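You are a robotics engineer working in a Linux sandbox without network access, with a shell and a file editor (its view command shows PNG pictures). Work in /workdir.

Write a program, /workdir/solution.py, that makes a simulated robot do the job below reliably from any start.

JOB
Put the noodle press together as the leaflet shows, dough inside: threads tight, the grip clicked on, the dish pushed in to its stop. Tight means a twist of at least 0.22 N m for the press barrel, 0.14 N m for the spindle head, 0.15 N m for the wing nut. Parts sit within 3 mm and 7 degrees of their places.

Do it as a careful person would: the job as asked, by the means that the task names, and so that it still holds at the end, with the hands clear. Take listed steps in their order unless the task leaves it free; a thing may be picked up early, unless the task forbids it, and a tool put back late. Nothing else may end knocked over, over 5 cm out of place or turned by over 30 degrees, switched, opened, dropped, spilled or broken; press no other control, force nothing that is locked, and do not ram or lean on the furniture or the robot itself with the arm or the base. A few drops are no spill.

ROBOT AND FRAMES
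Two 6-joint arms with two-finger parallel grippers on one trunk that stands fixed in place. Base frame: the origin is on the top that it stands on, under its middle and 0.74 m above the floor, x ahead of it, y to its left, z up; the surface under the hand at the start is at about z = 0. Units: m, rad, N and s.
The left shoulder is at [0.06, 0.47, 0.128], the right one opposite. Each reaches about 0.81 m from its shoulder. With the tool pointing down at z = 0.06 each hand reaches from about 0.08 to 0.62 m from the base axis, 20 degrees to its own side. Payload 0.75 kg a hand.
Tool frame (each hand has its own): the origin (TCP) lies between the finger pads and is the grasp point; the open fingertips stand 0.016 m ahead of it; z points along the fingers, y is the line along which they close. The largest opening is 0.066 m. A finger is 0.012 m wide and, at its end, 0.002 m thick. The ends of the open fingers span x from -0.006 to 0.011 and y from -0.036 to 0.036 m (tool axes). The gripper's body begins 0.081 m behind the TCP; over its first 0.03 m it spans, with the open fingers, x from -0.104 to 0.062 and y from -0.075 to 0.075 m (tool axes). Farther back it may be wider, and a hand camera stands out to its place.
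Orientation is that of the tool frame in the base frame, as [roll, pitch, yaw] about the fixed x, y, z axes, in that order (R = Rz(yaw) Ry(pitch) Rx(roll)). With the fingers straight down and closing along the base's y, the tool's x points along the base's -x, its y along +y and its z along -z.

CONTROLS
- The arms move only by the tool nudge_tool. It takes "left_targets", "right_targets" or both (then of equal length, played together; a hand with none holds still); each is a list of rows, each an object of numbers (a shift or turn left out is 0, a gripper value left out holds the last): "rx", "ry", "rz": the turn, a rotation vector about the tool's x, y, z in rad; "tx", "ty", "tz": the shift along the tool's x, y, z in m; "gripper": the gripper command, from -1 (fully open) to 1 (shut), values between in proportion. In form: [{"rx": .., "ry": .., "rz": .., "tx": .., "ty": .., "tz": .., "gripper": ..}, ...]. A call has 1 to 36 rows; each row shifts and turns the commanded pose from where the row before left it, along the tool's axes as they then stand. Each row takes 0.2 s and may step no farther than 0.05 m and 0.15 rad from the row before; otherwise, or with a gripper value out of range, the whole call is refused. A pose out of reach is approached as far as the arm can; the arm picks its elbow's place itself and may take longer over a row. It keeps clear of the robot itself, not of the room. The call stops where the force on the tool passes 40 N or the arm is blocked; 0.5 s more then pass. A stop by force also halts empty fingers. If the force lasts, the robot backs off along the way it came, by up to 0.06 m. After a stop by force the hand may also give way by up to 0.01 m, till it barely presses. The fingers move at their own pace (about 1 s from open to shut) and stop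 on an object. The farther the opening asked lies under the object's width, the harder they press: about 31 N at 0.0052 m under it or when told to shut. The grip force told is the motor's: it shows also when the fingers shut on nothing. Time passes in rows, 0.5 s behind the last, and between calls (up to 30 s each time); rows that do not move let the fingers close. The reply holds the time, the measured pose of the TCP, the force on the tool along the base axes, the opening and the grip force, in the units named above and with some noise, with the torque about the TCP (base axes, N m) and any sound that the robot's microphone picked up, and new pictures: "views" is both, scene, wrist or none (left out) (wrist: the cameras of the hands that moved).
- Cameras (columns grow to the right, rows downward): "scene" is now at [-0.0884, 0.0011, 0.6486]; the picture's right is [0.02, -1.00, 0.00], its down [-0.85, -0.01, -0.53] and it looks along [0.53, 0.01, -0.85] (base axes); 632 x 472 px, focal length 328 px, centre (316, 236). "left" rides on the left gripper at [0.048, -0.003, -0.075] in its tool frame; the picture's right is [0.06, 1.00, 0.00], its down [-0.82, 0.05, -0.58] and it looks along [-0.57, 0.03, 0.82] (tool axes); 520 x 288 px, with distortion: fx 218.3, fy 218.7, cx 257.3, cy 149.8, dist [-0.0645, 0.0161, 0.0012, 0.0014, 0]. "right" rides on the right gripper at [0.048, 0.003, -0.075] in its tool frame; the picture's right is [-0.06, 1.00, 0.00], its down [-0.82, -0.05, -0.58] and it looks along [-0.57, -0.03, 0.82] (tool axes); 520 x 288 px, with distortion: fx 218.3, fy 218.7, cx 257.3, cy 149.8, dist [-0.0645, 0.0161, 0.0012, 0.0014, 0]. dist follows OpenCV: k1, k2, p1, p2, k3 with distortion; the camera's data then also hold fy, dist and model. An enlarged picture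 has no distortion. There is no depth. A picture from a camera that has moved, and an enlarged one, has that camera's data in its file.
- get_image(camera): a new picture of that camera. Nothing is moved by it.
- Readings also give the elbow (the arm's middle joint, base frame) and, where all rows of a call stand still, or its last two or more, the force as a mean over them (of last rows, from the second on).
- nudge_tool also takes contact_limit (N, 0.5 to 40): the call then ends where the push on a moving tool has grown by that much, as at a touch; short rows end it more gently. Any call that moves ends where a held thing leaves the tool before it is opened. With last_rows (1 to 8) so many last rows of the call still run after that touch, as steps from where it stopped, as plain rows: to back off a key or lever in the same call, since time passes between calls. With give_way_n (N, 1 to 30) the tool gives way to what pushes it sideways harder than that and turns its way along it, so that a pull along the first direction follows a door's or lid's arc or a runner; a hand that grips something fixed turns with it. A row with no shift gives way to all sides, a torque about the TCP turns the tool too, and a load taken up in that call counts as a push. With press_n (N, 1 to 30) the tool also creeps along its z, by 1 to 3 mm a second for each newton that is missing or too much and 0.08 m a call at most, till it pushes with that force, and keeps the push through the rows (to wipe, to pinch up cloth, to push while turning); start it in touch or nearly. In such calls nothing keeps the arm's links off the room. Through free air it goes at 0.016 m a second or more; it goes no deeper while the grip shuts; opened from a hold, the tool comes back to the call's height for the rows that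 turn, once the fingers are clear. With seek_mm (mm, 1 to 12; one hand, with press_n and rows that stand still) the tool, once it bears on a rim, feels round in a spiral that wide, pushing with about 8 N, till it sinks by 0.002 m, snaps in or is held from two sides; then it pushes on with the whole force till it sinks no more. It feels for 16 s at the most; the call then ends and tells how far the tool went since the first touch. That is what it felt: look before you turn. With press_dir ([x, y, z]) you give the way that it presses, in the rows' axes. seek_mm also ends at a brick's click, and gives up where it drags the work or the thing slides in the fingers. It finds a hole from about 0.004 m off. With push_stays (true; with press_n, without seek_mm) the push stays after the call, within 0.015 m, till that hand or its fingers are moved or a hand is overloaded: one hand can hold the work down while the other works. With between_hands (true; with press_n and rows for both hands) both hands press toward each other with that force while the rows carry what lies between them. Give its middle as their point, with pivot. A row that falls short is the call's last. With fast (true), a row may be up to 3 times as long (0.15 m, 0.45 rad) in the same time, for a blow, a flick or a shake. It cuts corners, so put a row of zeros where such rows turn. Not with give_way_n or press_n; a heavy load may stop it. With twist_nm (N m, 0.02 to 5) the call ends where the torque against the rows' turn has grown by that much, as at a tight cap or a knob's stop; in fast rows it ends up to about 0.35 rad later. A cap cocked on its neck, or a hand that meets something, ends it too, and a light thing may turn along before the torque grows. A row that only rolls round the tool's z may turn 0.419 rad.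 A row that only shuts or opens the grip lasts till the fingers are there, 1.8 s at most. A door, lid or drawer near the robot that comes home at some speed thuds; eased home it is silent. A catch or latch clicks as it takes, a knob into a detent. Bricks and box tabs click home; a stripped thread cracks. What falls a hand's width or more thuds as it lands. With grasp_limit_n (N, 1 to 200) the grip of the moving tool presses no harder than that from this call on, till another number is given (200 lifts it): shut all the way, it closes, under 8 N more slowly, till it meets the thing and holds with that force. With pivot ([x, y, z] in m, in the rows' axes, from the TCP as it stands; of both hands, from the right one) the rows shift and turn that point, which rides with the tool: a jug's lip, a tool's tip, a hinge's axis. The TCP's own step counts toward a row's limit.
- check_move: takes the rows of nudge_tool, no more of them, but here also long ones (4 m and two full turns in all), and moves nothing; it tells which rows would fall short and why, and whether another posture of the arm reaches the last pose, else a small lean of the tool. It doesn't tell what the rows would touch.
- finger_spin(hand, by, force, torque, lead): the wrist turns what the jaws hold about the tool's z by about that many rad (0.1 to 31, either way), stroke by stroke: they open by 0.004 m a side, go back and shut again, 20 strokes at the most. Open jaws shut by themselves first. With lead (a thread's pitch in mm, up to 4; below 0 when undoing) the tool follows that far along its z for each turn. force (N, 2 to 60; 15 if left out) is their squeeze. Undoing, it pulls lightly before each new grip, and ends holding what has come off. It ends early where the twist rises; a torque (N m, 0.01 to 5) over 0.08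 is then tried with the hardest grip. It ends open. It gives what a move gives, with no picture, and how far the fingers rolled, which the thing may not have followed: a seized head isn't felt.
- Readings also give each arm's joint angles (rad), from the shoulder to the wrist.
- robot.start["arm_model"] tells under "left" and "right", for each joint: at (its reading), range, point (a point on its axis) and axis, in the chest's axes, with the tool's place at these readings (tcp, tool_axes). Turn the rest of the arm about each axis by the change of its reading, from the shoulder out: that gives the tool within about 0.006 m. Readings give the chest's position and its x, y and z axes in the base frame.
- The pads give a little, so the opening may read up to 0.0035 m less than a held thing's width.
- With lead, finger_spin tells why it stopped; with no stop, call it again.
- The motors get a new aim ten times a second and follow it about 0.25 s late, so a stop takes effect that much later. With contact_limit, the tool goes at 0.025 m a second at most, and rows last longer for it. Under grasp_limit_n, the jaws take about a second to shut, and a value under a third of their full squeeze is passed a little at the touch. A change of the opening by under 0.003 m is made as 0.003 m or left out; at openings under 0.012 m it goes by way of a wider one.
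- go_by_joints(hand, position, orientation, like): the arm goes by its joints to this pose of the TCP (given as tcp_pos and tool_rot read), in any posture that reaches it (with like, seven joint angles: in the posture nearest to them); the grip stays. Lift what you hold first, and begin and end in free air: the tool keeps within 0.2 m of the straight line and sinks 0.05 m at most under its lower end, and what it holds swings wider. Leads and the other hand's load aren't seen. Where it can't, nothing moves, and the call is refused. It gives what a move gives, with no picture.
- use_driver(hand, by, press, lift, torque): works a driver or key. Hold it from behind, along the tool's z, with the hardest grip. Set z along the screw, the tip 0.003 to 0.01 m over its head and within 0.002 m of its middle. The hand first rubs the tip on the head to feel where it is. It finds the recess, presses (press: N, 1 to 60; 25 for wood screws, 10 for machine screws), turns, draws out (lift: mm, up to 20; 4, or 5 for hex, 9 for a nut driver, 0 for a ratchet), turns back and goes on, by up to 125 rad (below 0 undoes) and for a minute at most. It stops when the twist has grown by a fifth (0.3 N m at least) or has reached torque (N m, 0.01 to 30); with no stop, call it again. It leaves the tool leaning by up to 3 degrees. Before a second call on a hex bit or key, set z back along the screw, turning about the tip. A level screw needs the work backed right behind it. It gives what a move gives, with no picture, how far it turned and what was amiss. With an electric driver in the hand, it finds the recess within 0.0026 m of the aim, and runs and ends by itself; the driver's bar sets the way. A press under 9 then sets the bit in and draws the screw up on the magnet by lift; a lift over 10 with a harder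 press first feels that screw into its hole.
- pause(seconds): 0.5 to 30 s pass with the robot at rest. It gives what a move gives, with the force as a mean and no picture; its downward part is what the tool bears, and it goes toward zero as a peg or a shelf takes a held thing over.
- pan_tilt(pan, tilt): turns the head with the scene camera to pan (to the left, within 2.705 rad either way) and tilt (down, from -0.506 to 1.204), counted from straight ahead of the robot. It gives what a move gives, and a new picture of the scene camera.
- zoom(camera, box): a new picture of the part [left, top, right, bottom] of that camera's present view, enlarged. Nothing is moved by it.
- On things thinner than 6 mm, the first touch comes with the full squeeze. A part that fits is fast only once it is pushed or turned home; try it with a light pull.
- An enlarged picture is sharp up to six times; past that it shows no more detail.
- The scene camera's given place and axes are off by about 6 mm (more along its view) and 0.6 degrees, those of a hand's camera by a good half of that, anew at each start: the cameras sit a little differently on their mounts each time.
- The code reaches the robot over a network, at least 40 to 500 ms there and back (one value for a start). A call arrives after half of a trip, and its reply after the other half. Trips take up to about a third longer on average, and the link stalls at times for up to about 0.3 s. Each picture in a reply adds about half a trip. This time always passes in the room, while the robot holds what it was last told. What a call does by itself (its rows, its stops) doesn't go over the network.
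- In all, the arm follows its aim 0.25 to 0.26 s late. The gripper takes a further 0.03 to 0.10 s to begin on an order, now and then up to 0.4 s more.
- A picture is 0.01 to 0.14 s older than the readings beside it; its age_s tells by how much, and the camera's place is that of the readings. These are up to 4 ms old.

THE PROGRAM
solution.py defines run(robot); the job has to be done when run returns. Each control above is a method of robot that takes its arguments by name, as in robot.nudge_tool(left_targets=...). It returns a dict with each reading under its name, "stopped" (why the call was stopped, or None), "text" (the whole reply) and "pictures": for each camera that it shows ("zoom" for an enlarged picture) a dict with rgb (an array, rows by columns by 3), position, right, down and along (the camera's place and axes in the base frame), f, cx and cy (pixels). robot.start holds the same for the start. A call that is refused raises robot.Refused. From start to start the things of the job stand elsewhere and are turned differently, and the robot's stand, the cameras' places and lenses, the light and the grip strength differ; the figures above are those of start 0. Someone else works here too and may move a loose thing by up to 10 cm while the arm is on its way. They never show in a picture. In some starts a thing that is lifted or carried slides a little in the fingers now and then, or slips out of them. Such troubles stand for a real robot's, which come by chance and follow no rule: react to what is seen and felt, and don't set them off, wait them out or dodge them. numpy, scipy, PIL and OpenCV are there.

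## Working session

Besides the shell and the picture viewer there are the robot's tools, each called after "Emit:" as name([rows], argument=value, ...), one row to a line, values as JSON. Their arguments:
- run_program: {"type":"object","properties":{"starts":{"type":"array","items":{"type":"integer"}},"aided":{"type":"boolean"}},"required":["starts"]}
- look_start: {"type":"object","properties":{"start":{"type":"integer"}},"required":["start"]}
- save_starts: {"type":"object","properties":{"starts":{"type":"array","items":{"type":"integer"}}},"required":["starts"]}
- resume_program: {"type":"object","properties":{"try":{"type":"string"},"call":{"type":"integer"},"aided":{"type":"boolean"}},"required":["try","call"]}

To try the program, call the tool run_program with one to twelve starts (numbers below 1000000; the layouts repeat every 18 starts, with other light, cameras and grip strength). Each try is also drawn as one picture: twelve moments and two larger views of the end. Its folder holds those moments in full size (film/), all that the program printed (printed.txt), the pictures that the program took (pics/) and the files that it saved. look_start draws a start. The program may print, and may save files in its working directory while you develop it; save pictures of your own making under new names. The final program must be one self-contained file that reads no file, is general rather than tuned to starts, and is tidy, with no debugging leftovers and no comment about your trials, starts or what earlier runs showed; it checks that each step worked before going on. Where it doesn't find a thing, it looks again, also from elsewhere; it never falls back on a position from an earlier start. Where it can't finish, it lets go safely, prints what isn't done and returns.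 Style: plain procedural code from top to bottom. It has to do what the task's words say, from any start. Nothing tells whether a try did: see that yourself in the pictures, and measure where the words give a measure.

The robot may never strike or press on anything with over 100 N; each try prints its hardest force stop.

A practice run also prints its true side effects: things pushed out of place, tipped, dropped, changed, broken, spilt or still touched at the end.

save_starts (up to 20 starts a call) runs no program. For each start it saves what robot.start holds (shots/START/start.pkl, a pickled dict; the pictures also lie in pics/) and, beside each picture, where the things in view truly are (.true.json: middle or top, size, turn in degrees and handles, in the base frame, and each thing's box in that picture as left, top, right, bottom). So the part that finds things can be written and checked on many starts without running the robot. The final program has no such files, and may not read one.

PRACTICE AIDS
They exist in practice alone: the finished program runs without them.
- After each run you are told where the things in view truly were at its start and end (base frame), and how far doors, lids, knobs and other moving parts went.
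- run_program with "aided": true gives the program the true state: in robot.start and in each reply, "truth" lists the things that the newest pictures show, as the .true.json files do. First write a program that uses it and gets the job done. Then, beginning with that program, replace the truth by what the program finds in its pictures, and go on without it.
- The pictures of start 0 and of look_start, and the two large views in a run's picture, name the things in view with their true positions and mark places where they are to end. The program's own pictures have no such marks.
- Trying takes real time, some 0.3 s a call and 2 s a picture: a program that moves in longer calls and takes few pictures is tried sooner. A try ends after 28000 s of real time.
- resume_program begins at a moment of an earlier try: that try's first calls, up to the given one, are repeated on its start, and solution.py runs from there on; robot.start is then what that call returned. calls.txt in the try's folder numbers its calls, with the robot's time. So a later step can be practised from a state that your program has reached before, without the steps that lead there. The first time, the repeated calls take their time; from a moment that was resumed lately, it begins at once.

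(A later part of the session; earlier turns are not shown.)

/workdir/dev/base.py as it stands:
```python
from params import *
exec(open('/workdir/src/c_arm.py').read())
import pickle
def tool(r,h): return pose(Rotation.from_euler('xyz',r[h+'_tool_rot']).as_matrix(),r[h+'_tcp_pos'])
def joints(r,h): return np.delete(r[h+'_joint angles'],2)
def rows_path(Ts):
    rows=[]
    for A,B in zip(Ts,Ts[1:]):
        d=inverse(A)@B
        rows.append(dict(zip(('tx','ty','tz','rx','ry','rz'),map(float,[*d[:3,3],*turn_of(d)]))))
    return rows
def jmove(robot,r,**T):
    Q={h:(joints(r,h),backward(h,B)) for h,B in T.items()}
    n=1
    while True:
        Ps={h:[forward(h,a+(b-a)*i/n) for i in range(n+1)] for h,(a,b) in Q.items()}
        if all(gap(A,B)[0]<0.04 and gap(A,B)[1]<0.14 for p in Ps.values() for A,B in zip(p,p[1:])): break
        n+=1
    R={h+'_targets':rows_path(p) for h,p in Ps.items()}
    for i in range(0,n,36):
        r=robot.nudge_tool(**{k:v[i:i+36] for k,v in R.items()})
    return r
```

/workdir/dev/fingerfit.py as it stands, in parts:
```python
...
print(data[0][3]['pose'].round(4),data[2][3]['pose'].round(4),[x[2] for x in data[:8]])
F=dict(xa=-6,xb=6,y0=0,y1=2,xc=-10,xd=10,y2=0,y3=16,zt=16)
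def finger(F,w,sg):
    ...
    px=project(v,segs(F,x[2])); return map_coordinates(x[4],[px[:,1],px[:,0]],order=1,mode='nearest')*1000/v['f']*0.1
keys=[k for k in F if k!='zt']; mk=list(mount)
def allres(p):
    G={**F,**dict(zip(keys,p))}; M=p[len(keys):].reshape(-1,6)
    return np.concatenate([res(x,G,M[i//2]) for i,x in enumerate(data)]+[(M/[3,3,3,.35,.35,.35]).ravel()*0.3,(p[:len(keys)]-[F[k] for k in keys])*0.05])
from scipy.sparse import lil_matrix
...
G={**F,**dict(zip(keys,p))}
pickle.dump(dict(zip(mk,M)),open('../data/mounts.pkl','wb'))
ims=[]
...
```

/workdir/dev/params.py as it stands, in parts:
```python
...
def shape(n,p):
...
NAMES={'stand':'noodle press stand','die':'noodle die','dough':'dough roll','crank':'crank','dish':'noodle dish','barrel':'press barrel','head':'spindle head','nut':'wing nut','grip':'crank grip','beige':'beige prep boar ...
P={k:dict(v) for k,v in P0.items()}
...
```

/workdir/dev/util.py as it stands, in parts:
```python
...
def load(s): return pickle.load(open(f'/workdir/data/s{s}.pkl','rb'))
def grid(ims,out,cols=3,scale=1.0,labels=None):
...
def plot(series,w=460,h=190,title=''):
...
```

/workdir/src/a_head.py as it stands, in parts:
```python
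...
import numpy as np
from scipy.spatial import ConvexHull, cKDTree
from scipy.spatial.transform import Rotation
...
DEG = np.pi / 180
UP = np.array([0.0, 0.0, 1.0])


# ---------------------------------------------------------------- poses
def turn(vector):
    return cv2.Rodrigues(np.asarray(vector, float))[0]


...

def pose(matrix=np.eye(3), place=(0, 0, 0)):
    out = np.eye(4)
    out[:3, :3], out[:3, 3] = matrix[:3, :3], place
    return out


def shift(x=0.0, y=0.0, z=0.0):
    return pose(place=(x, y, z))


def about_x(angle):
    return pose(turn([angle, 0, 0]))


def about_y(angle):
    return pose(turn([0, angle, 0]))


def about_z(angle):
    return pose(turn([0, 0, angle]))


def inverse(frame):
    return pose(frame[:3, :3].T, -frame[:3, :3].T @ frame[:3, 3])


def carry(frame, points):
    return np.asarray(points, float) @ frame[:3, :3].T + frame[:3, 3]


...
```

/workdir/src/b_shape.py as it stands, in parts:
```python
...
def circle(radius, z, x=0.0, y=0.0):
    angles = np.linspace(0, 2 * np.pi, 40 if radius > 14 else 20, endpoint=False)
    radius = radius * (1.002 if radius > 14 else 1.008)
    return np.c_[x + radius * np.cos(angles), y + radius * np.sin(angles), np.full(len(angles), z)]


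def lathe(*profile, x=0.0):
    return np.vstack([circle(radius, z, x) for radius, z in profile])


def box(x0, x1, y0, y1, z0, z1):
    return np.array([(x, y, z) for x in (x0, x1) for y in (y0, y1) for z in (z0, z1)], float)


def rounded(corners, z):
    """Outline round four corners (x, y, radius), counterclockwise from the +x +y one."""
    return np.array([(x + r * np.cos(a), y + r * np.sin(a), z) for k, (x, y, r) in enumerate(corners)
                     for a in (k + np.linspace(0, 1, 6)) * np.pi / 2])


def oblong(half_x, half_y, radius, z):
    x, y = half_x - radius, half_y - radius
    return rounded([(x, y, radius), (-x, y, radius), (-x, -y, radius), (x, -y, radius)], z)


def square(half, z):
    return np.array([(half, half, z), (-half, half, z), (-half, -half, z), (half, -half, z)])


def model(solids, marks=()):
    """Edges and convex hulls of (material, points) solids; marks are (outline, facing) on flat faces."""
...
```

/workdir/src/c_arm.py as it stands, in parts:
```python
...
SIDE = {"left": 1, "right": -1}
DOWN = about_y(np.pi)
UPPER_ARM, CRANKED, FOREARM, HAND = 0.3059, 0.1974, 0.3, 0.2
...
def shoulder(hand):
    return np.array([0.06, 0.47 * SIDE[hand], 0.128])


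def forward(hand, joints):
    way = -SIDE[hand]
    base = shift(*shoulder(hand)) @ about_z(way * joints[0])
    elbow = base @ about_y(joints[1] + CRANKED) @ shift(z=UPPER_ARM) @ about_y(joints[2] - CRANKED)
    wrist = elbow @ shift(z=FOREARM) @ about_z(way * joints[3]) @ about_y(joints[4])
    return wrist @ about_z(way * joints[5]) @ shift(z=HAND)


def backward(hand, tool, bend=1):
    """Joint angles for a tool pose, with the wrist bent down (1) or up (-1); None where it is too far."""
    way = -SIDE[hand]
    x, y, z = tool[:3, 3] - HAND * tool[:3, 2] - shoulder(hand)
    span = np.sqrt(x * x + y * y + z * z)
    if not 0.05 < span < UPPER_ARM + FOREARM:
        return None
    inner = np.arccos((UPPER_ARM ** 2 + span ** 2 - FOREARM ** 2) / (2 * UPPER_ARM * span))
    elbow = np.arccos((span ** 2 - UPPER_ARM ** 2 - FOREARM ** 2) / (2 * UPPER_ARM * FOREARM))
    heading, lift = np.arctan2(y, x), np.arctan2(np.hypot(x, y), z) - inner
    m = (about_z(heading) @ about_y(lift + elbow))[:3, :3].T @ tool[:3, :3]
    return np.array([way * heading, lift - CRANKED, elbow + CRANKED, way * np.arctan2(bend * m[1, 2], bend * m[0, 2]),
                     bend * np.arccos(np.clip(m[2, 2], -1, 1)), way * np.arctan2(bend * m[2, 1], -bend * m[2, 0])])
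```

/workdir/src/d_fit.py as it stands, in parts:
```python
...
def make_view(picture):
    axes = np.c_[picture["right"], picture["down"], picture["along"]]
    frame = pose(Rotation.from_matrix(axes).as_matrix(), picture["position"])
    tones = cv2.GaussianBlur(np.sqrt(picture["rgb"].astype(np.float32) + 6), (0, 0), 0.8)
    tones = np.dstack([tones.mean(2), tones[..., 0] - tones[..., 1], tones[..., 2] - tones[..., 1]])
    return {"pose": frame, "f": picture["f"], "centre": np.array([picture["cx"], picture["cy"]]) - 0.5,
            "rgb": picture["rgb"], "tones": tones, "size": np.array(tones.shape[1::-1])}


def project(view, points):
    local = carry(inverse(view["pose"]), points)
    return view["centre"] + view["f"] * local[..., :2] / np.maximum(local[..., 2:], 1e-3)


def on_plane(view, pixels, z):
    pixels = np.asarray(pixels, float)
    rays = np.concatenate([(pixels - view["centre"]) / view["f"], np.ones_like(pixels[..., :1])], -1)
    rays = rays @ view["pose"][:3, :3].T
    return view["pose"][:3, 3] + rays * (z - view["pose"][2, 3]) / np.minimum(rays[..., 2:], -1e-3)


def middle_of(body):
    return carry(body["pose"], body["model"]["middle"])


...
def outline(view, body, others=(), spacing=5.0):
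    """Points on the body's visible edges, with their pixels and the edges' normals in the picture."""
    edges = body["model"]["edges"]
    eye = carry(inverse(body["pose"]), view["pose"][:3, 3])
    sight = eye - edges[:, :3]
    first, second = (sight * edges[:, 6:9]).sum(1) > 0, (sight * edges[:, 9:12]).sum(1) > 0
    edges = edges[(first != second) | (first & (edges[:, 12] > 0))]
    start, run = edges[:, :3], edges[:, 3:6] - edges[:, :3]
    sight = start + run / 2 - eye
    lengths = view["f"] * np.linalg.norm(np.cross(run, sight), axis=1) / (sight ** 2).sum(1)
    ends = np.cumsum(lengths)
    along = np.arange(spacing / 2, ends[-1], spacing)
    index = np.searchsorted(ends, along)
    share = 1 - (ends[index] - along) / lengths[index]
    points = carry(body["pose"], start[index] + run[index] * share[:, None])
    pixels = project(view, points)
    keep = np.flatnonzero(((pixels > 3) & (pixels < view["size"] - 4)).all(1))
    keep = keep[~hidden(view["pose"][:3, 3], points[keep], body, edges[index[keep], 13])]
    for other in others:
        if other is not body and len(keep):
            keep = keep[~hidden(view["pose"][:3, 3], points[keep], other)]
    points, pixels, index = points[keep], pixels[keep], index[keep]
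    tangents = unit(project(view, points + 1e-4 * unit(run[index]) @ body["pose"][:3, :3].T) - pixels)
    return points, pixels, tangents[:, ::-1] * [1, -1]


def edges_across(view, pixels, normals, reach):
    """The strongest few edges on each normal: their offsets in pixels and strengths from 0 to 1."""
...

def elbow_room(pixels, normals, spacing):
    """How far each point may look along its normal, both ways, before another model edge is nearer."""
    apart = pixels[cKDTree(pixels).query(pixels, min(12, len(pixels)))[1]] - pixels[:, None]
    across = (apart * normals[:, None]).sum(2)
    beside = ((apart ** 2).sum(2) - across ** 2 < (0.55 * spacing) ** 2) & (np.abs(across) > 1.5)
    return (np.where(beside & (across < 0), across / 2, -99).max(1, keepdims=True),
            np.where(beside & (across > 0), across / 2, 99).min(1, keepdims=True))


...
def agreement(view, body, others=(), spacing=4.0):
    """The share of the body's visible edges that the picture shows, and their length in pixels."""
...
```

```bash
cd /workdir
cd dev; cat > colours.py <<'E'
from base import *
from util import *
np.set_printoptions(suppress=True,linewidth=200)
poses=pickle.load(open('../data/poses.pkl','rb'))
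M={n:model(*shape(n,P[n])) for n in NAMES}
def feats(rgb,table):
    l=np.log(cv2.GaussianBlur(rgb.astype(np.float32),(0,0),0.7)+4)-table
    return np.dstack([l[...,0]-l[...,1],l[...,2]-l[...,1],l[...,1]])
def table_of(rgb):
    l=np.log(rgb[::3,::3].reshape(-1,3).astype(np.float32)+4)
    g=np.minimum(l[:,1]-l[:,0],l[:,1]-l[:,2]); return np.median(l[g>np.percentile(g,65)],0)
X={}
for s in range(18):
    d=load(s); t=np.mean([table_of(p['rgb']) for p in d['over']],0)
    print(s,np.exp(t).round(),end='; ')
    for p in d['over']:
        v=make_view(p); F=feats(p['rgb'],t); L=np.zeros(F.shape[:2],np.uint8); keys=['table']
        H=[(n,h,poses[s,n][0]) for n in NAMES for h in M[n]['hulls']]
        H.sort(key=lambda x:(x[1]['material'] not in('beige','blue'),carry(x[2],x[1]['middle'])[2]))
        for n,h,T in H:
            keys.append(n+':'+h['material']); cv2.fillConvexPoly(L,cv2.convexHull(project(v,carry(T,h['points'])).round().astype(np.int32)),len(keys)-1)
        yy,xx=np.mgrid[:472,:632]; W=on_plane(v,np.dstack([xx,yy]),0)
        for i,k in enumerate(keys):
            m=cv2.erode((L==i).astype(np.uint8),np.ones((3,3)))>0
            if i==0: m&=(W[...,0]>0.2)&(W[...,0]<0.46)&(abs(W[...,1])<0.35)
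            f=F[m]; X.setdefault(k,[]).append(f[np.random.permutation(len(f))[:300]])
print()
pickle.dump(X,open('../data/colours.pkl','wb'))
ims=[]
for k,v in X.items():
    f=np.vstack(v); print('%-14s'%k,*[np.percentile(f[:,i],[3,25,50,75,97]).round(2) for i in range(3)])
    f=f[np.random.permutation(len(f))[:800]]; lim=(np.array([-1.2,1.2]),np.array([-1.6,1.0]),(255,255,255),0)
    ims.append(plot([lim,(f[:,0],f[:,1],(0,0,255),0)],300,260,k))
grid(ims,'/tmp/a.png',6)
E
python3 colours.py; cat > /tmp/l.py <<'E'
import sys; sys.path.insert(0,'/workdir/dev')
from util import *
grid([p['rgb'] for s in (3,5,8,12,16,17) for p in load(s)['over']],'/tmp/b.png',4,0.72)
E
python3 /tmp/l.py
```

```text
0 [113. 131. 112.]; 1 [132. 160. 141.]; 2 [131. 154. 132.]; 3 [ 91. 107.  90.]; 4 [112. 127. 107.]; 5 [ 90. 126. 120.]; 6 [101. 120. 105.]; 7 [115. 125. 102.]; 8 [136. 158. 135.]; 9 [109. 126. 108.]; 10 [109. 135. 122.]; 11 [103. 120. 100.]; 12 [114. 134. 113.]; 13 [ 93. 110.  94.]; 14 [132. 153. 125.]; 15 [123. 142. 119.]; 16 [124. 138. 115.]; 17 [130. 152. 129.]; 
table          [-0.01  0.    0.01  0.02  0.04] [-0.01  0.01  0.01  0.02  0.04] [-0.18  0.03  0.09  0.14  0.21]
beige:beige    [0.21 0.26 0.27 0.27 0.29] [-0.25 -0.23 -0.21 -0.2  -0.17] [-0.39  0.13  0.19  0.23  0.26]
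blue:blue      [-0.32 -0.3  -0.29 -0.27 -0.18] [0.31 0.44 0.45 0.46 0.48] [-0.56 -0.31 -0.26 -0.22 -0.17]
stand:teal     [-0.9  -0.62 -0.51 -0.45 -0.29] [0.23 0.29 0.3  0.32 0.36] [-1.15 -0.75 -0.43 -0.32 -0.23]
die:brass      [0.13 0.36 0.39 0.41 0.45] [-0.95 -0.76 -0.72 -0.66 -0.06] [-0.56 -0.18 -0.    0.19  0.52]
nut:brass      [0.22 0.33 0.37 0.4  0.44] [-1.06 -0.79 -0.7  -0.56 -0.29] [-1.05 -0.59 -0.39 -0.15  0.32]
dish:white     [0.07 0.16 0.16 0.17 0.18] [0.06 0.08 0.09 0.1  0.2 ] [-0.35  0.16  0.23  0.28  0.35]
grip:wood      [0.29 0.36 0.39 0.4  0.44] [-0.38 -0.31 -0.28 -0.24 -0.11] [-0.82 -0.32 -0.16 -0.04  0.09]
blue:wood      [0.17 0.33 0.37 0.4  0.42] [-0.31 -0.27 -0.21 -0.11  0.14] [-0.73 -0.31 -0.14 -0.08  0.01]
crank:teal     [-0.77 -0.54 -0.49 -0.39  0.01] [0.17 0.27 0.3  0.31 0.38] [-1.08 -0.54 -0.36 -0.31  0.25]
barrel:steel   [0.14 0.16 0.18 0.24 0.29] [-0.26 -0.13  0.01  0.08  0.13] [-1.09 -0.38 -0.21 -0.01  0.49]
dough:white    [0.12 0.16 0.18 0.19 0.23] [-0.1  -0.02  0.03  0.04  0.06] [-0.35 -0.02  0.4   0.46  0.49]
crank:steel    [-0.17 -0.03  0.04  0.12  0.15] [0.03 0.08 0.11 0.16 0.25] [-0.62 -0.43 -0.28 -0.04  0.48]
head:steel     [0.14 0.17 0.19 0.23 0.29] [-0.23 -0.06  0.02  0.06  0.11] [-0.79 -0.45 -0.25 -0.01  0.28]
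head:brass     [0.25 0.4  0.43 0.5  0.65] [-1.42 -1.   -0.79 -0.72 -0.34] [-1.2  -0.56 -0.41 -0.16  0.28]
head:red       [0.38 0.44 0.73 1.11 1.26] [-1.38 -0.8  -0.37 -0.25 -0.02] [-1.66 -1.06 -0.74 -0.45  0.33]
stand:steel    [-0.89 -0.42 -0.09  0.11  0.15] [0.1  0.12 0.19 0.29 0.36] [-1.38 -1.01 -0.75 -0.17  0.19]
```

View /tmp/b.png

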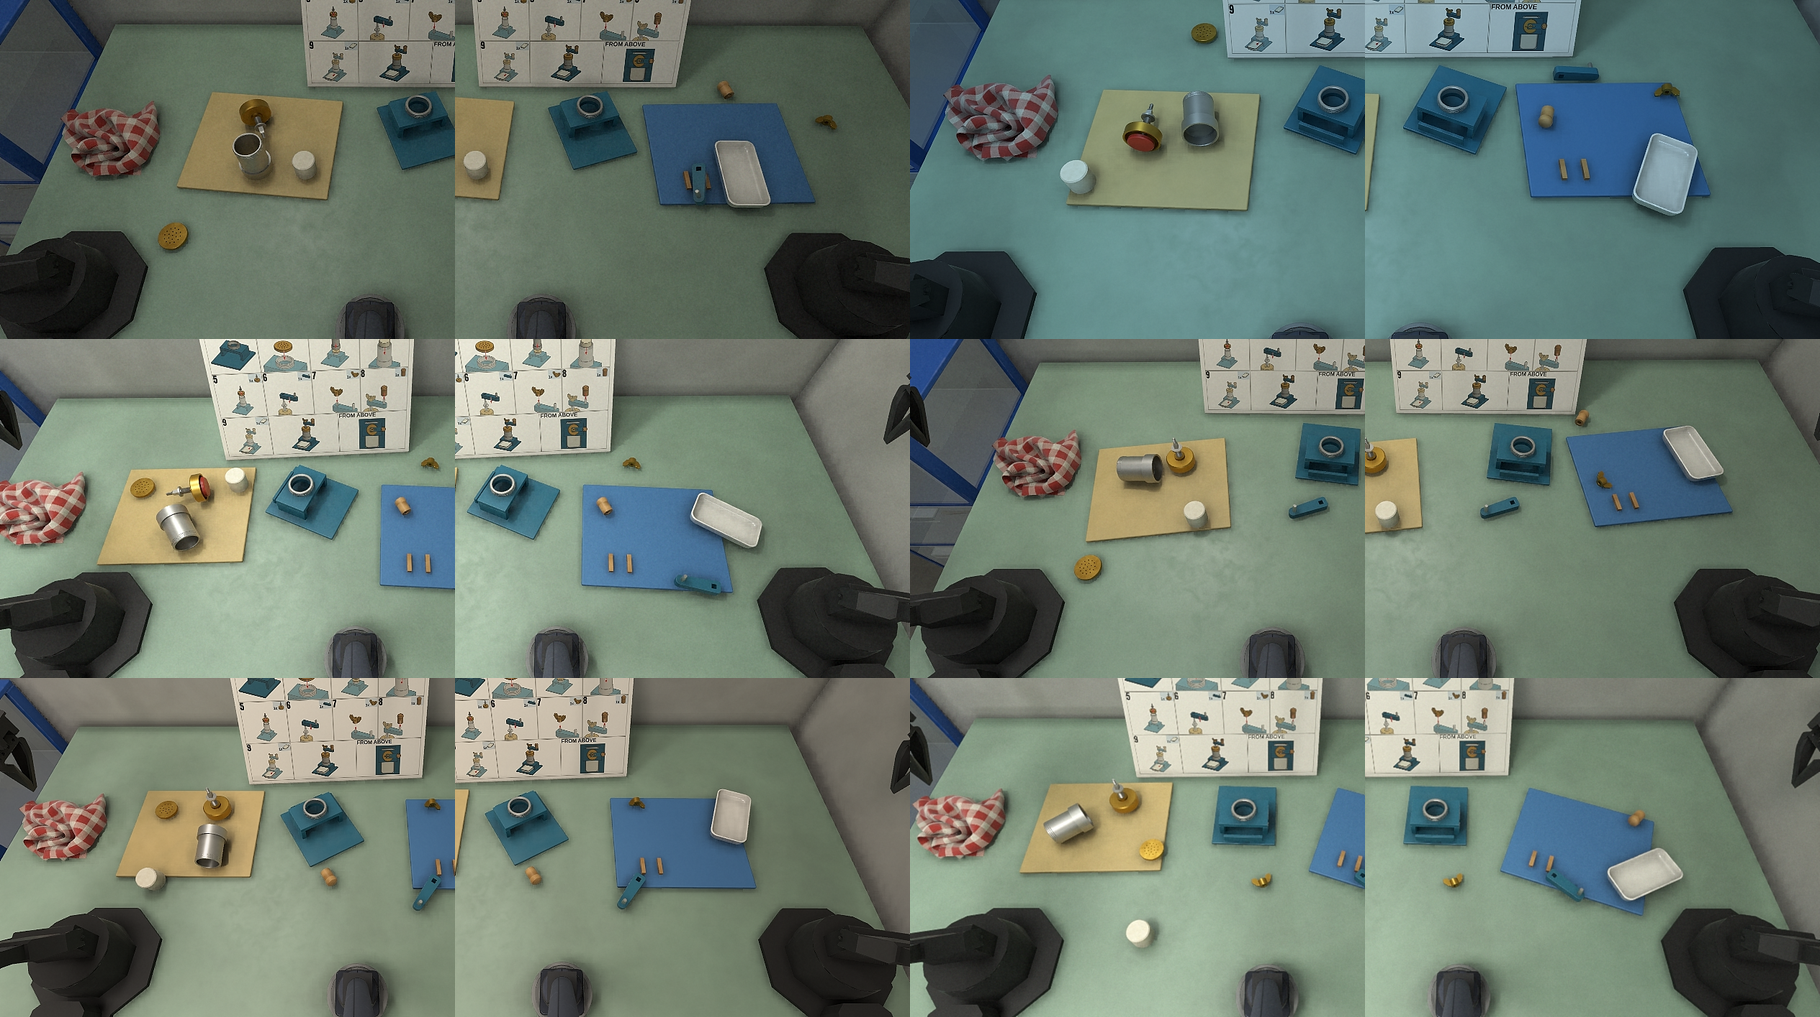

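```bash
cd /workdir/dev; export OMP_NUM_THREADS=1; python3 - <<'E'
import re
s=open('fingerfit.py').read()
s=s.replace("def allres(p):","K={(0,'left'):[3.1,.9,-2.8,.1,-.1,0],(0,'right'):[2.1,-.4,.4,.3,.6,0],(9,'left'):[-5.9,-1.2,7.2,-.1,.2,0],(9,'right'):[-2.7,1.5,3.6,-.3,-.1,-.1],(12,'left'):[.9,1.6,-4.6,0,.2,-.1],(12,'right'):[-2.9,-.5,6.5,.1,.1,-.1],(14,'left'):[.9,1.6,1.5,.5,-.4,.1],(14,'right'):[-5.4,1.6,-1.2,.2,-.2,-.1]}\nM0=np.array([K.get(k,[0]*6) for k in mk]);SG=np.array([[.5,.5,.8,.15,.15,.15] if k in K else [3,2,4,.35,.35,.35] for k in mk])\ndef allres(p):")
s=s.replace("(M/[3,3,3,.35,.35,.35])","((M-M0)/SG)").replace("keys=[k for k in F if k!='zt']","keys=list(F)").replace("F=dict(xa=-6,xb=6,y0=0,y1=2,xc=-10,xd=10,y2=0,y3=16,zt=16)","F=dict(xa=-2.2,xb=7.5,y0=0.1,y1=1.3,xc=-10.7,xd=14.2,y2=2.1,y3=14.2,zt=16)")
s=s.replace("pickle.dump(dict(zip(mk,M)),open('../data/mounts.pkl','wb'))","[print(k,M[mk.index(k)].round(1),K[k]) for k in K]")
open('fingerfit2.py','w').write(s)
E
python3 fingerfit2.py | tail -11; cat > /tmp/l.py <<'E'
import sys; sys.path.insert(0,'/workdir/dev')
from base import *
from util import *
poses=pickle.load(open('../data/poses.pkl','rb')); cams=pickle.load(open('../data/cams.pkl','rb'))
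for n in ('stand','die','dough','barrel','head','crank','nut','grip','dish'):
    print(n,[int(round(np.arccos((cams[s]@poses[s,n][0])[2,2].clip(-1,1))/DEG)) for s in range(18)])
print('nut x.z',[int(round(np.arcsin((cams[s]@poses[s,'nut'][0])[2,0])/DEG)) for s in range(18)])
d=load(0); print({k:v for k,v in d['zoom']['crank'].items() if k!='rgb'}); print({k:v for k,v in d['scene'].items() if k!='rgb'});print({k:v for k,v in d['left'].items() if k!='rgb'})
v=make_view(load(0)['scene']); cv2.imwrite('/tmp/b.png',cv2.resize(v['rgb'][:200,200:480,::-1],None,fx=4,fy=4))
E
python3 /tmp/l.py
```

```text
 [ 0.000e+00  0.000e+00  0.000e+00  1.000e+00]] [0.0659, 0.0233, 0.0659, 0.0229, 0.0659, 0.0232, 0.0659, 0.0232]
{'xa': np.float64(-1.67), 'xb': np.float64(7.88), 'y0': np.float64(0.02), 'y1': np.float64(1.2), 'xc': np.float64(-9.81), 'xd': np.float64(15.77), 'y2': np.float64(1.99), 'y3': np.float64(11.18), 'zt': np.float64(16.7)}
[-0.27  0.35  0.   -0.06 -0.3  -0.05] [1.82 1.13 1.96 0.73 1.05 0.34] 0.3094826191663742
(0, 'left') [ 1.4  1.  -0.6 -0.1  0.4  0. ] [3.1, 0.9, -2.8, 0.1, -0.1, 0]
(0, 'right') [ 2.   0.4 -0.4 -0.   0.6  0. ] [2.1, -0.4, 0.4, 0.3, 0.6, 0]
(9, 'left') [-7.1 -1.3  8.1  0.2 -0.  -0.1] [-5.9, -1.2, 7.2, -0.1, 0.2, 0]
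(9, 'right') [-2.8  1.7  0.7 -0.3 -0.1 -0. ] [-2.7, 1.5, 3.6, -0.3, -0.1, -0.1]
(12, 'left') [-0.1  0.6 -2.5 -0.2 -0.2 -0.3] [0.9, 1.6, -4.6, 0, 0.2, -0.1]
(12, 'right') [-2.7  0.1  3.6  0.9  0.1  0.2] [-2.9, -0.5, 6.5, 0.1, 0.1, -0.1]
(14, 'left') [ 0.1  0.2  1.8  0.4  0.2 -0.2] [0.9, 1.6, 1.5, 0.5, -0.4, 0.1]
(14, 'right') [-0.7 -0.   1.4 -0.2 -3.8 -0. ] [-5.4, 1.6, -1.2, 0.2, -0.2, -0.1]
stand [0, 0, 0, 0, 0, 0, 0, 0, 0, 0, 0, 0, 0, 0, 0, 0, 0, 0]
die [0, 0, 13, 0, 0, 0, 0, 0, 0, 0, 15, 0, 0, 0, 0, 0, 0, 0]
dough [0, 0, 0, 0, 0, 0, 0, 0, 0, 0, 0, 14, 0, 0, 0, 18, 16, 0]
barrel [0, 94, 94, 0, 94, 94, 0, 94, 94, 0, 0, 94, 94, 0, 94, 94, 94, 94]
head [90, 0, 0, 90, 90, 90, 90, 0, 90, 90, 90, 90, 0, 90, 90, 90, 0, 0]
crank [0, 6, 0, 28, 0, 90, 90, 0, 0, 0, 0, 0, 0, 6, 7, 90, 9, 0]
nut [90, 90, 90, 90, 90, 90, 90, 90, 90, 90, 90, 90, 90, 90, 90, 90, 90, 90]
grip [111, 113, 86, 87, 87, 87, 86, 87, 87, 87, 86, 87, 86, 87, 86, 87, 87, 87]
dish [0, 5, 6, 0, 0, 0, 8, 0, 6, 0, 0, 0, 0, 0, 0, 0, 0, 0]
nut x.z [1, 17, 0, 0, -19, 18, 20, 1, 0, -1, -1, -1, 18, -1, 0, 0, -18, 0]
{'position': array([-0.0906,  0.    ,  0.6463]), 'right': array([ 8.e-04, -1.e+00,  0.e+00]), 'down': array([-8.670e-01, -7.000e-04, -4.983e-01]), 'along': array([ 4.983e-01,  4.000e-04, -8.670e-01]), 'f': 1976.7, 'cx': -150.5, 'cy': 482.8, 'age_s': 0.029}
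{'position': array([-0.0906,  0.    ,  0.6463]), 'right': array([ 8.e-04, -1.e+00,  0.e+00]), 'down': array([-8.670e-01, -7.000e-04, -4.983e-01]), 'along': array([ 4.983e-01,  4.000e-04, -8.670e-01]), 'f': 328.4, 'cx': 316.0, 'cy': 236.0, 'age_s': 0.018}
{'position': array([0.2017, 0.4988, 0.3518]), 'right': array([-0.0639,  0.9978, -0.0185]), 'down': array([0.819 , 0.063 , 0.5703]), 'along': array([ 0.5702,  0.0213, -0.8212]), 'f': 339.5, 'cx': 256.4, 'cy': 163.4, 'age_s': 0.031}
```

View /tmp/a.png

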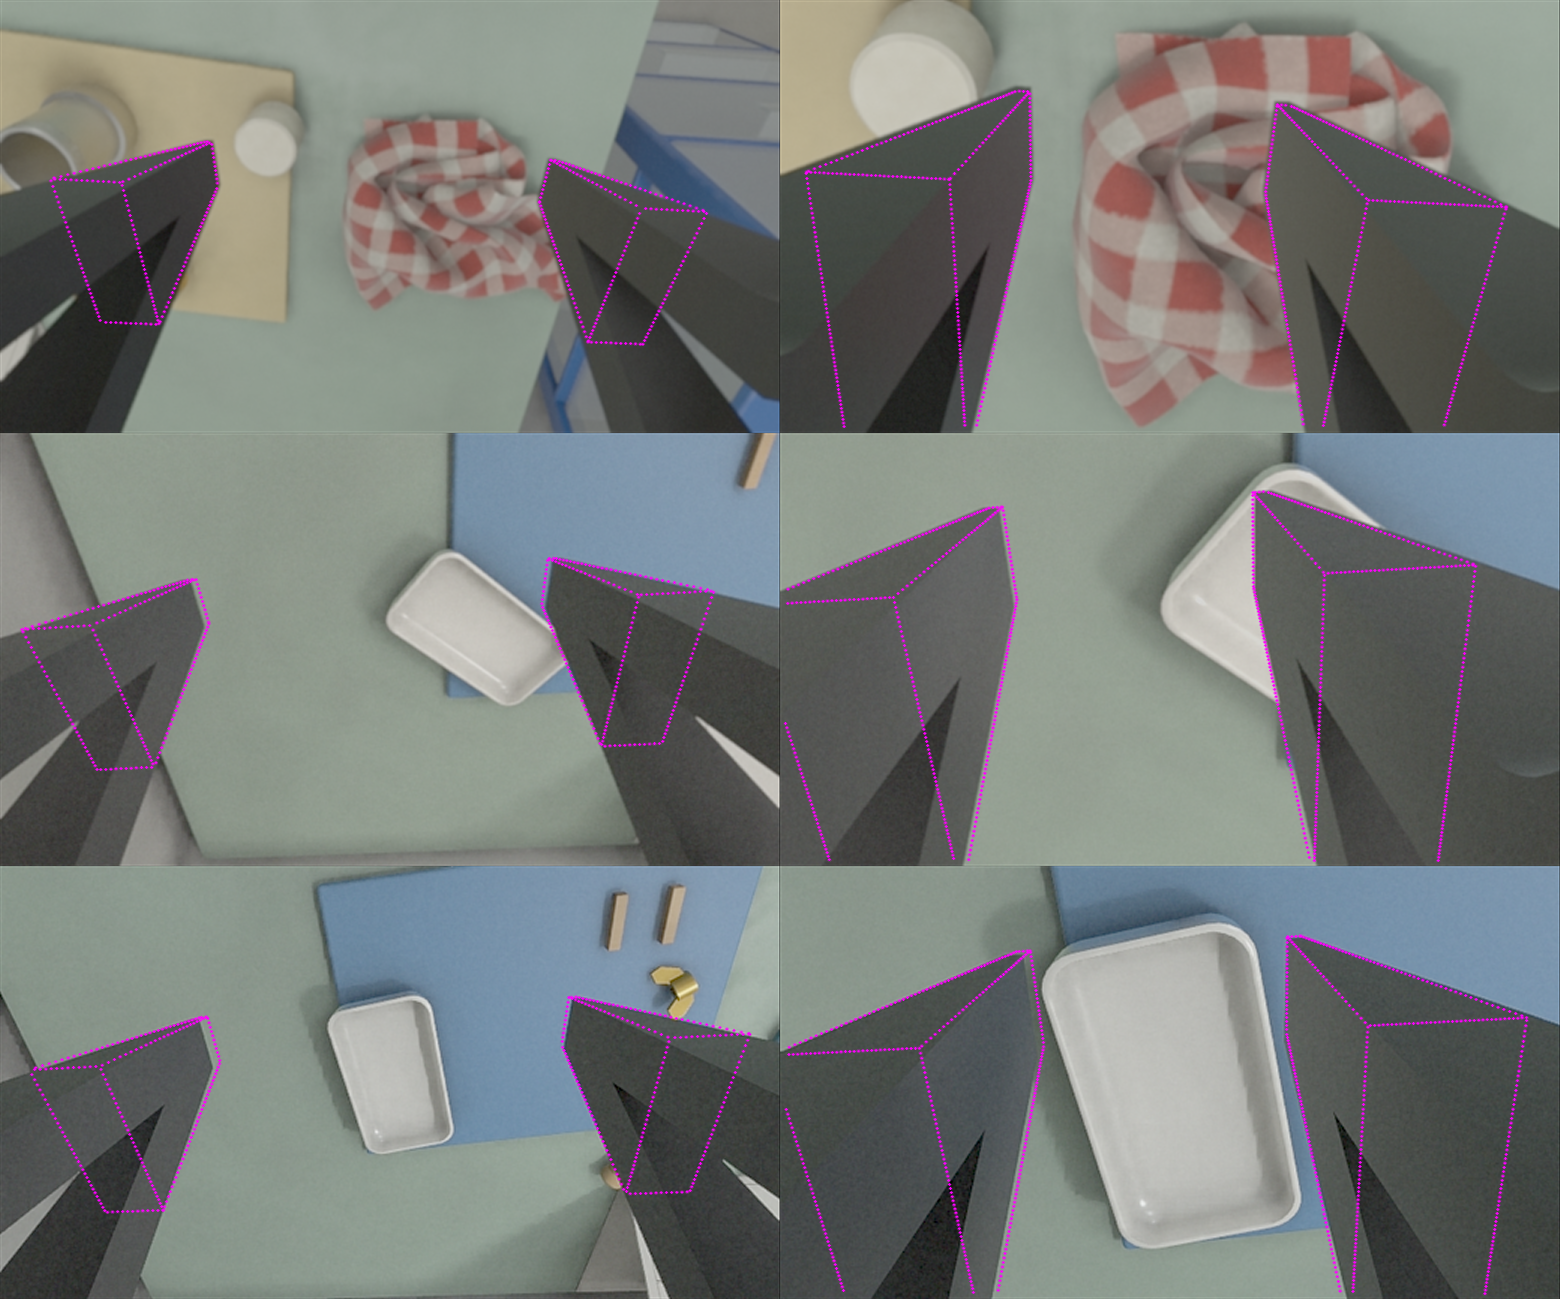

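View /tmp/b.png

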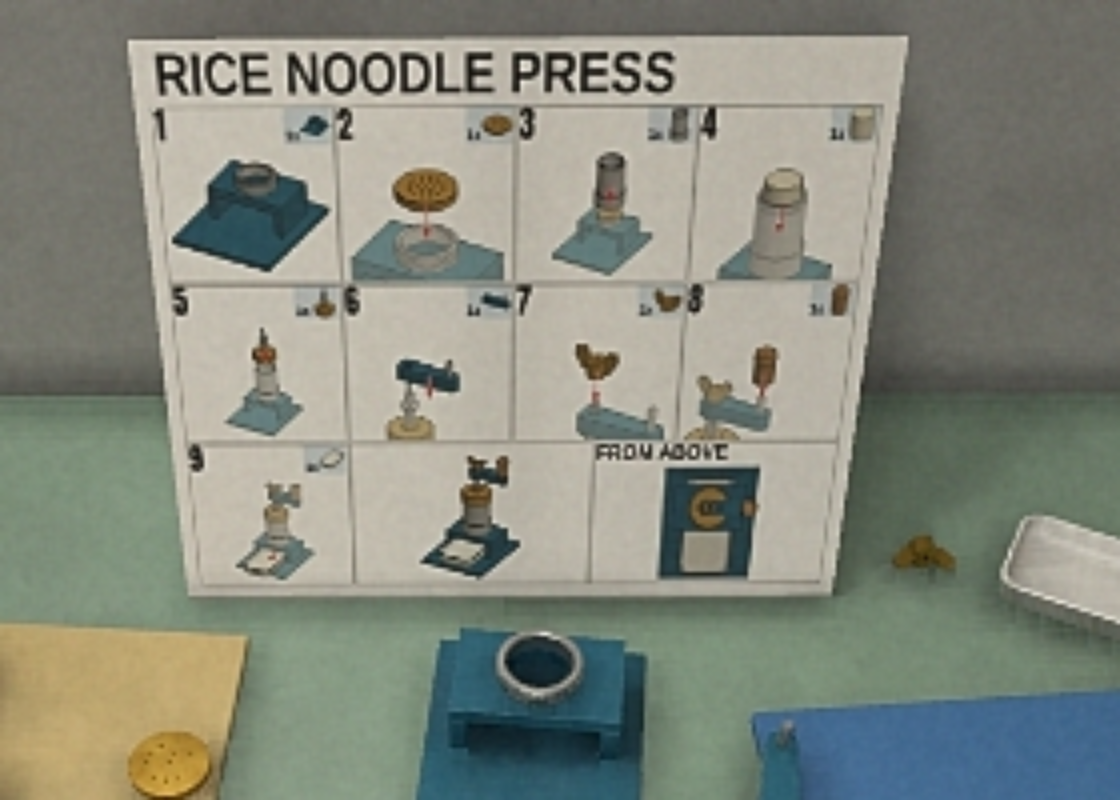

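```bash
cd /workdir; mkdir -p old; cp -r src old/src1; sed -i 's#/workdir/src/#/workdir/old/src1/#' dev/params.py dev/base.py
cat > /tmp/l.py <<'E'
import sys; sys.path.insert(0,'/workdir/dev')
from base import *
from util import *
cams=pickle.load(open('/workdir/data/cams.pkl','rb'))
v=make_view(load(0)['scene']); v['pose']=cams[0]@v['pose']
px=np.array([(128,40),(908,36),(190,597),(832,594)])/4+[200,0]-0.375
for z in (0,.005,.01): b=on_plane(v,px[2:],z); print(z,b,np.linalg.norm(b[0]-b[1]))
for z in (.24,.25,.26,.27): b=on_plane(v,px[:2],z); print(z,b[:,0],np.linalg.norm(b[0]-b[1]))
print(on_plane(v,np.array([[50,398],[1000,398]])/4+[200,0],0))
E
python3 /tmp/l.py
cat >> src/b_shape.py <<'E'


def finger_section(x0, x1, y0, y1, z, side):
    return np.array([(x, side * y, z) for x in (x0, x1) for y in (y0, y1)])


def finger(side):
    """A finger with its pad at y = 0; only the outline of its tip is used for fitting."""
    tip, neck = finger_section(-2.2, 7.5, 0.1, 1.3, 16, side), finger_section(-10.7, 14.2, 2.1, 14.2, -15, side)
    root = finger_section(-24, 25, 4, 28, -50, side)
    shape = model([("black", np.vstack([tip, neck])), ("black", np.vstack([neck, root]))])
    shape["edges"] = shape["edges"][shape["edges"][:, [2, 5]].max(1) > 0]
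    return shape


CRANK_PLAN = [(60, 1.2, 8), (-6, 5.8, 5.8), (-6, -5.8, 5.8), (60, -1.2, 8)]
WING = [(6.9, 1.9), (13.2, 4.2), (19.9, 14.1), (18.9, 21), (11, 20.9), (5.3, 11.9)]
SHAPES = {
    "leaflet": model([("grey", np.array([(x + back, y, z) for x, z in ((0, 2), (126, 262)) for y in (-210, 210)
                                         for back in (0, 1)]))]),
    "beige": model([("beige", np.vstack([oblong(115, 140, 6, z) for z in (0, 8)]))]),
    "blue": model([("blue", np.vstack([oblong(115, 140, 6, z) for z in (0, 8)])),
                   ("wood", box(-87.5, -52.5, 45.9, 54, 8, 16)), ("wood", box(-87.5, -52.5, 80.9, 88.8, 8, 16))]),
    "stand": model([("teal", box(-55.8, 100.4, -65.6, 65.6, 0, 8.5)), ("teal", box(-32, 32, -49.9, 49.9, 35.7, 44.7)),
                    ("teal", box(-32, 32, 40.2, 49.9, 8.5, 35.7)), ("teal", box(-32, 32, -49.9, -40.2, 8.5, 35.7)),
                    ("teal", box(-45.4, -39.4, -39.7, 39.7, 8.5, 18.1)), ("grey", lathe((24.5, 44.7), (24.5, 56)))],
                   [(circle(20.1, 56), 1)]),
    "dish": model([("grey", np.vstack([oblong(60.9, 29.5, 7.7, 0), oblong(65.2, 34.2, 12, 5.7),
                                       oblong(68.2, 37.2, 15, 20)]))], [(oblong(65.4, 34.4, 12.2, 20), 1)]),
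    "head": model([("brass", lathe((28.9, 6.1), (28.9, 22.4), (26.2, 24.3))), ("red", lathe((20.5, 0), (20.5, 5.2))),
                   ("brass", lathe((11, 24.3), (11, 29.5))), ("grey", lathe((5.7, 29.5), (5.7, 51.2))),
                   ("grey", lathe((11, 51.2), (11, 54.4))), ("grey", lathe((5.2, 54.4), (5.2, 66))),
                   ("grey", lathe((2.8, 66), (2.8, 82)))], [(circle(26.3, 6.1), -1)]),
    "barrel": model([("grey", lathe((28.9, 0), (28.9, 21.4))), ("grey", lathe((25.1, 21.4), (25.1, 74), (24.7, 75)))],
                    [(circle(21.5, 75), 1), (circle(26.4, 0), -1)]),
    "dough": model([("grey", lathe((18.7, 0), (20.3, 2.1), (20.3, 35.9), (18.7, 38)))]),
    "die": model([("brass", lathe((24.1, 3.7), (24.1, 10))), ("brass", lathe((19, 0), (19, 3.7)))]),
    "crank": model([("teal", np.vstack([rounded(CRANK_PLAN, z) for z in (0, 14.6)])),
                    ("grey", lathe((3.8, 14.6), (3.8, 32.5), (2.8, 34), x=57.2))],
                   [(square(4.4, 14.6), 1), (square(4.4, 0), -1)]),
    "grip": model([("wood", lathe((10.5, 0), (10.5, 21))),
                   ("wood", lathe((10.5, 21), (11.9, 26.1), (10.9, 31.1), (6.5, 34)))], [(circle(5.3, 0), -1)]),
    "nut": model([("brass", lathe((8.4, 0), (8.4, 13)))]
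                 + [("brass", np.array([(side * x, y, z) for x, z in WING for y in (-1.6, 1.6)])) for side in (1, -1)],
                 [(circle(3.2, 13), 1), (circle(4.2, 0), -1)]),
}
FINGERS = {side: finger(side) for side in (1, -1)}
E
python3 - <<'E'
s=open('/workdir/src/c_arm.py').read()
a=s.index('def forward'); b=s.index('def backward')
s=s[:a]+'''def links_of(hand, joints):
    """The frames of the six joints, each turning about its z, and of the tool."""
    way, flat = -SIDE[hand], about_x(-np.pi / 2)
    waist = shift(*shoulder(hand)) @ about_z(way * joints[0])
    upper = waist @ about_y(joints[1] + CRANKED)
    elbow = upper @ shift(z=UPPER_ARM) @ about_y(joints[2] - CRANKED)
    forearm = elbow @ shift(z=FOREARM) @ about_z(way * joints[3])
    wrist = forearm @ about_y(joints[4])
    spin = wrist @ about_z(way * joints[5])
    flip = DOWN if way < 0 else np.eye(4)
    return [waist @ flip, upper @ flat, elbow @ flat, forearm @ flip, wrist @ flat, spin @ flip, spin @ shift(z=HAND)]


def forward(hand, joints):
    return links_of(hand, joints)[-1]


'''+s[b:]
s=s.replace('def backward(hand, tool, bend=1):','def backward(hand, tool):').replace('"""Joint angles for a tool pose, with the wrist bent down (1) or up (-1); None where it is too far."""','"""Joint angles for a tool pose, with the wrist bent down; None where it is too far."""')
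s=s.replace('''    return np.array([way * heading, lift - CRANKED, elbow + CRANKED, way * np.arctan2(bend * m[1, 2], bend * m[0, 2]),
                     bend * np.arccos(np.clip(m[2, 2], -1, 1)), way * np.arctan2(bend * m[2, 1], -bend * m[2, 0])])''','''    return np.array([way * heading, lift - CRANKED, elbow + CRANKED, way * np.arctan2(m[1, 2], m[0, 2]),
                     np.arccos(np.clip(m[2, 2], -1, 1)), way * np.arctan2(m[2, 1], -m[2, 0])])''')
open('/workdir/src/c_arm.py','w').write(s)

s=open('/workdir/src/a_head.py').read()
a=s.index('def pose('); b=s.index('def inverse')
s=s[:a]+'''def pose(matrix=np.eye(3), place=(0, 0, 0)):
    out = np.zeros((4, 4))
    out[:3, :3], out[:3, 3], out[3, 3] = matrix[:3, :3], place, 1
    return out


def shift(x=0.0, y=0.0, z=0.0):
    return pose(place=(x, y, z))


def about_x(angle):
    return pose(turn([angle, 0, 0]))


def about_y(angle):
    return pose(turn([0, angle, 0]))


def about_z(angle):
    return pose(turn([0, 0, angle]))


def nudged(twist):
    """The pose for a small shift and turn, given as six numbers."""
    return pose(turn(twist[3:]), twist[:3])


'''+s[b:]
open('/workdir/src/a_head.py','w').write(s)

s=open('/workdir/src/d_fit.py').read()
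s=s.replace('''"size": np.array(tones.shape[1::-1])}''','''"size": np.array(tones.shape[1::-1]), "responses": {}}''')
a=s.index('def elbow_room')
s=s[:a]+'''def agreement(view, body, others=()):
    """The share of the body's visible edges that the picture shows, and their length in pixels."""
    _, pixels, normals = outline(view, body, others, 4.0)
    if len(pixels) < 6:
        return 0.0, 0.0
    offsets, strengths = edges_across(view, pixels, normals, 3)
    return float((strengths * np.exp(-0.5 * (offsets / 1.2) ** 2)).max(1).mean()), len(pixels) * 4.0


def displaced(bodies, twists):
    """Copies of the bodies, each shifted and turned about its middle by its six numbers (base axes)."""
    return [{**body, "pose": shift(*middle_of(body)) @ nudged(twist) @ shift(*-middle_of(body)) @ body["pose"]}
            for body, twist in zip(bodies, twists.reshape(-1, 6))]


def edge_points(view, bodies, others, spacing):
    """The bodies' edge pixels, their normals, and how the pixels move with the bodies' twists."""
    pixels, normals, motions = [], [], []
    for index, body in enumerate(bodies):
        points, where, across = outline(view, body, [*bodies, *others], spacing)
        local = carry(inverse(view["pose"]), points)
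        slopes = view["pose"][:3, :2].T - (local[:, :2] / local[:, 2:])[..., None] * view["pose"][:3, 2]
        slopes = slopes * view["f"] / local[:, 2, None, None]
        motion = np.zeros((len(points), 2, 6 * len(bodies)))
        motion[..., 6 * index:6 * index + 6] = np.dstack([slopes, np.cross((points - middle_of(body))[:, None], slopes)])
        pixels.append(where), normals.append(across), motions.append(motion)
    return np.vstack(pixels), np.vstack(normals), np.vstack(motions)


def responses(view, cell):
    """For eight directions, how well an edge of that direction suits each cell of the picture."""
    if cell not in view["responses"]:
        tones = cv2.resize(view["tones"], None, fx=1 / cell, fy=1 / cell, interpolation=cv2.INTER_AREA)
        dx, dy = cv2.Sobel(tones, -1, 1, 0) / 4, cv2.Sobel(tones, -1, 0, 1) / 4
        xx, xy, yy = (dx * dx).sum(2), (dx * dy).sum(2), (dy * dy).sum(2)
        maps = [np.maximum((xx - yy) * np.cos(a) + 2 * xy * np.sin(a), 0) ** 2 / (xx + yy + 1e-6) / (xx + yy + 0.25)
                for a in np.arange(8) * np.pi / 4]
        maps = np.array([cv2.GaussianBlur(cv2.dilate(m.astype(np.float32), np.ones((3, 3))), (0, 0), 0.9) for m in maps])
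        view["responses"][cell] = np.pad(maps - 0.5 * maps.mean(0), ((0, 0), (1, 1), (1, 1)))
    return view["responses"][cell]


def guesses(view, bodies, prior, others=(), count=2400):
    """Twists drawn from the prior that lay the bodies' edges best on the picture's: (score, twists), best first."""
    pixels, normals, motions = edge_points(view, bodies, others, 6.0)
    keep = RANDOM.permutation(len(pixels))[:140]
    root = np.linalg.cholesky(prior)
    pixels, normals, modes = pixels[keep], normals[keep], motions[keep] @ root
    sway = np.sqrt((modes ** 2).sum() / max(2 * len(keep), 1))
    if sway < 2.5:
        return [(0.0, np.zeros(len(prior)))]
    cell = 1 if sway < 7 else 2 if sway < 25 else 3
    maps = responses(view, cell)
    directions = np.round(np.arctan2(normals[:, 1], normals[:, 0]) / np.pi * 8).astype(int) % 8
    draws = np.vstack([np.zeros(len(prior)), 1.2 * RANDOM.standard_normal((count, len(prior)))])
    for scatter in (0.3, 0.15, 0):
        moved = (modes.reshape(-1, len(prior)) @ draws.T).reshape(len(pixels), 2, -1)
        cells = ((pixels[..., None] + moved + 0.5) / cell + 1).astype(int)
        scores = maps[directions[:, None], cells[:, 1].clip(0, maps.shape[1] - 1),
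                      cells[:, 0].clip(0, maps.shape[2] - 1)].mean(0)
        best = []
        for index in np.argsort(-scores)[:60]:
            if len(best) < 4 and all(np.abs(moved[..., index] - moved[..., k]).mean() > 2 * cell for k in best):
                best.append(index)
        if scatter:
            around = np.repeat(draws[best], count // 8, 0)
            draws = np.vstack([draws[best], around + scatter * RANDOM.standard_normal(around.shape)])
    return [(float(scores[index]), root @ draws[index]) for index in best]


def fit(view, bodies, prior, twists, others=(), reaches=(8, 5, 3)):
    """From a guess on, finds the twists that lay the bodies' edges on the picture's, and their covariance."""
    root = np.linalg.cholesky(prior)
    moved, system = np.linalg.solve(root, twists), np.eye(len(prior))
    for reach in reaches:
        pixels, normals, motions = edge_points(view, displaced(bodies, root @ moved), others, 5.0)
        if len(pixels) < 6:
            break
        rows, step = (normals[..., None] * motions).sum(1) @ root, np.zeros(len(prior))
        offsets, strengths = edges_across(view, pixels, normals, reach)
        for width in np.geomspace(0.6 * reach, max(0.2 * reach, 0.7), 6):
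            weights = strengths * np.exp(-0.5 * ((offsets - (rows @ step)[:, None]) / width) ** 2)
            total = weights.sum(1) + 1e-9
            trust = total / (total + 0.3) / (width ** 2 + 1.5)
            system = (rows.T * trust) @ rows + np.eye(len(prior))
            step = np.linalg.solve(system, rows.T @ (trust * (weights * offsets).sum(1) / total) - moved)
        moved = moved + step
    return root @ moved, root @ np.linalg.solve(system, root.T)
'''
s=s.replace('''    ends = np.cumsum(lengths)
    along = np.arange(spacing / 2, ends[-1], spacing)
''','''    ends = np.cumsum(np.minimum(lengths, 2000))
    along = np.arange(spacing / 2, ends[-1:].sum(), spacing)
''').replace("share = 1 - (ends[index] - along) / lengths[index]","share = 1 - (ends[index] - along) / np.minimum(lengths[index], 2000)")
open('/workdir/src/d_fit.py','w').write(s)
s=open('/workdir/src/a_head.py').read()
s=s.replace("UP = np.array([0.0, 0.0, 1.0])\n","UP = np.array([0.0, 0.0, 1.0])\nRANDOM = np.random.default_rng(0)\n").replace(", cKDTree","")
open('/workdir/src/a_head.py','w').write(s)
E
```

```text
0 [[ 0.54709638  0.1819527   0.        ]
 [ 0.54870445 -0.24147535  0.        ]] 0.42343110319392985
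0.005 [[ 0.54215158  0.18051433  0.005     ]
 [ 0.54374702 -0.2395899   0.005     ]] 0.4201072628090426
0.01 [[ 0.53720677  0.17907597  0.01      ]
 [ 0.53878959 -0.23770445  0.01      ]] 0.41678342242415534
0.24 [0.74709355 0.74862403] 0.4500409870196154
0.25 [0.72618653 0.72767845] 0.4387038181464342
0.26 [0.7052795  0.70673288] 0.4273666492732529
0.27 [0.68437248 0.6857873 ] 0.41602948040007176
[[ 0.74478236  0.30454026  0.        ]
 [ 0.74225389 -0.3923441   0.        ]]
```

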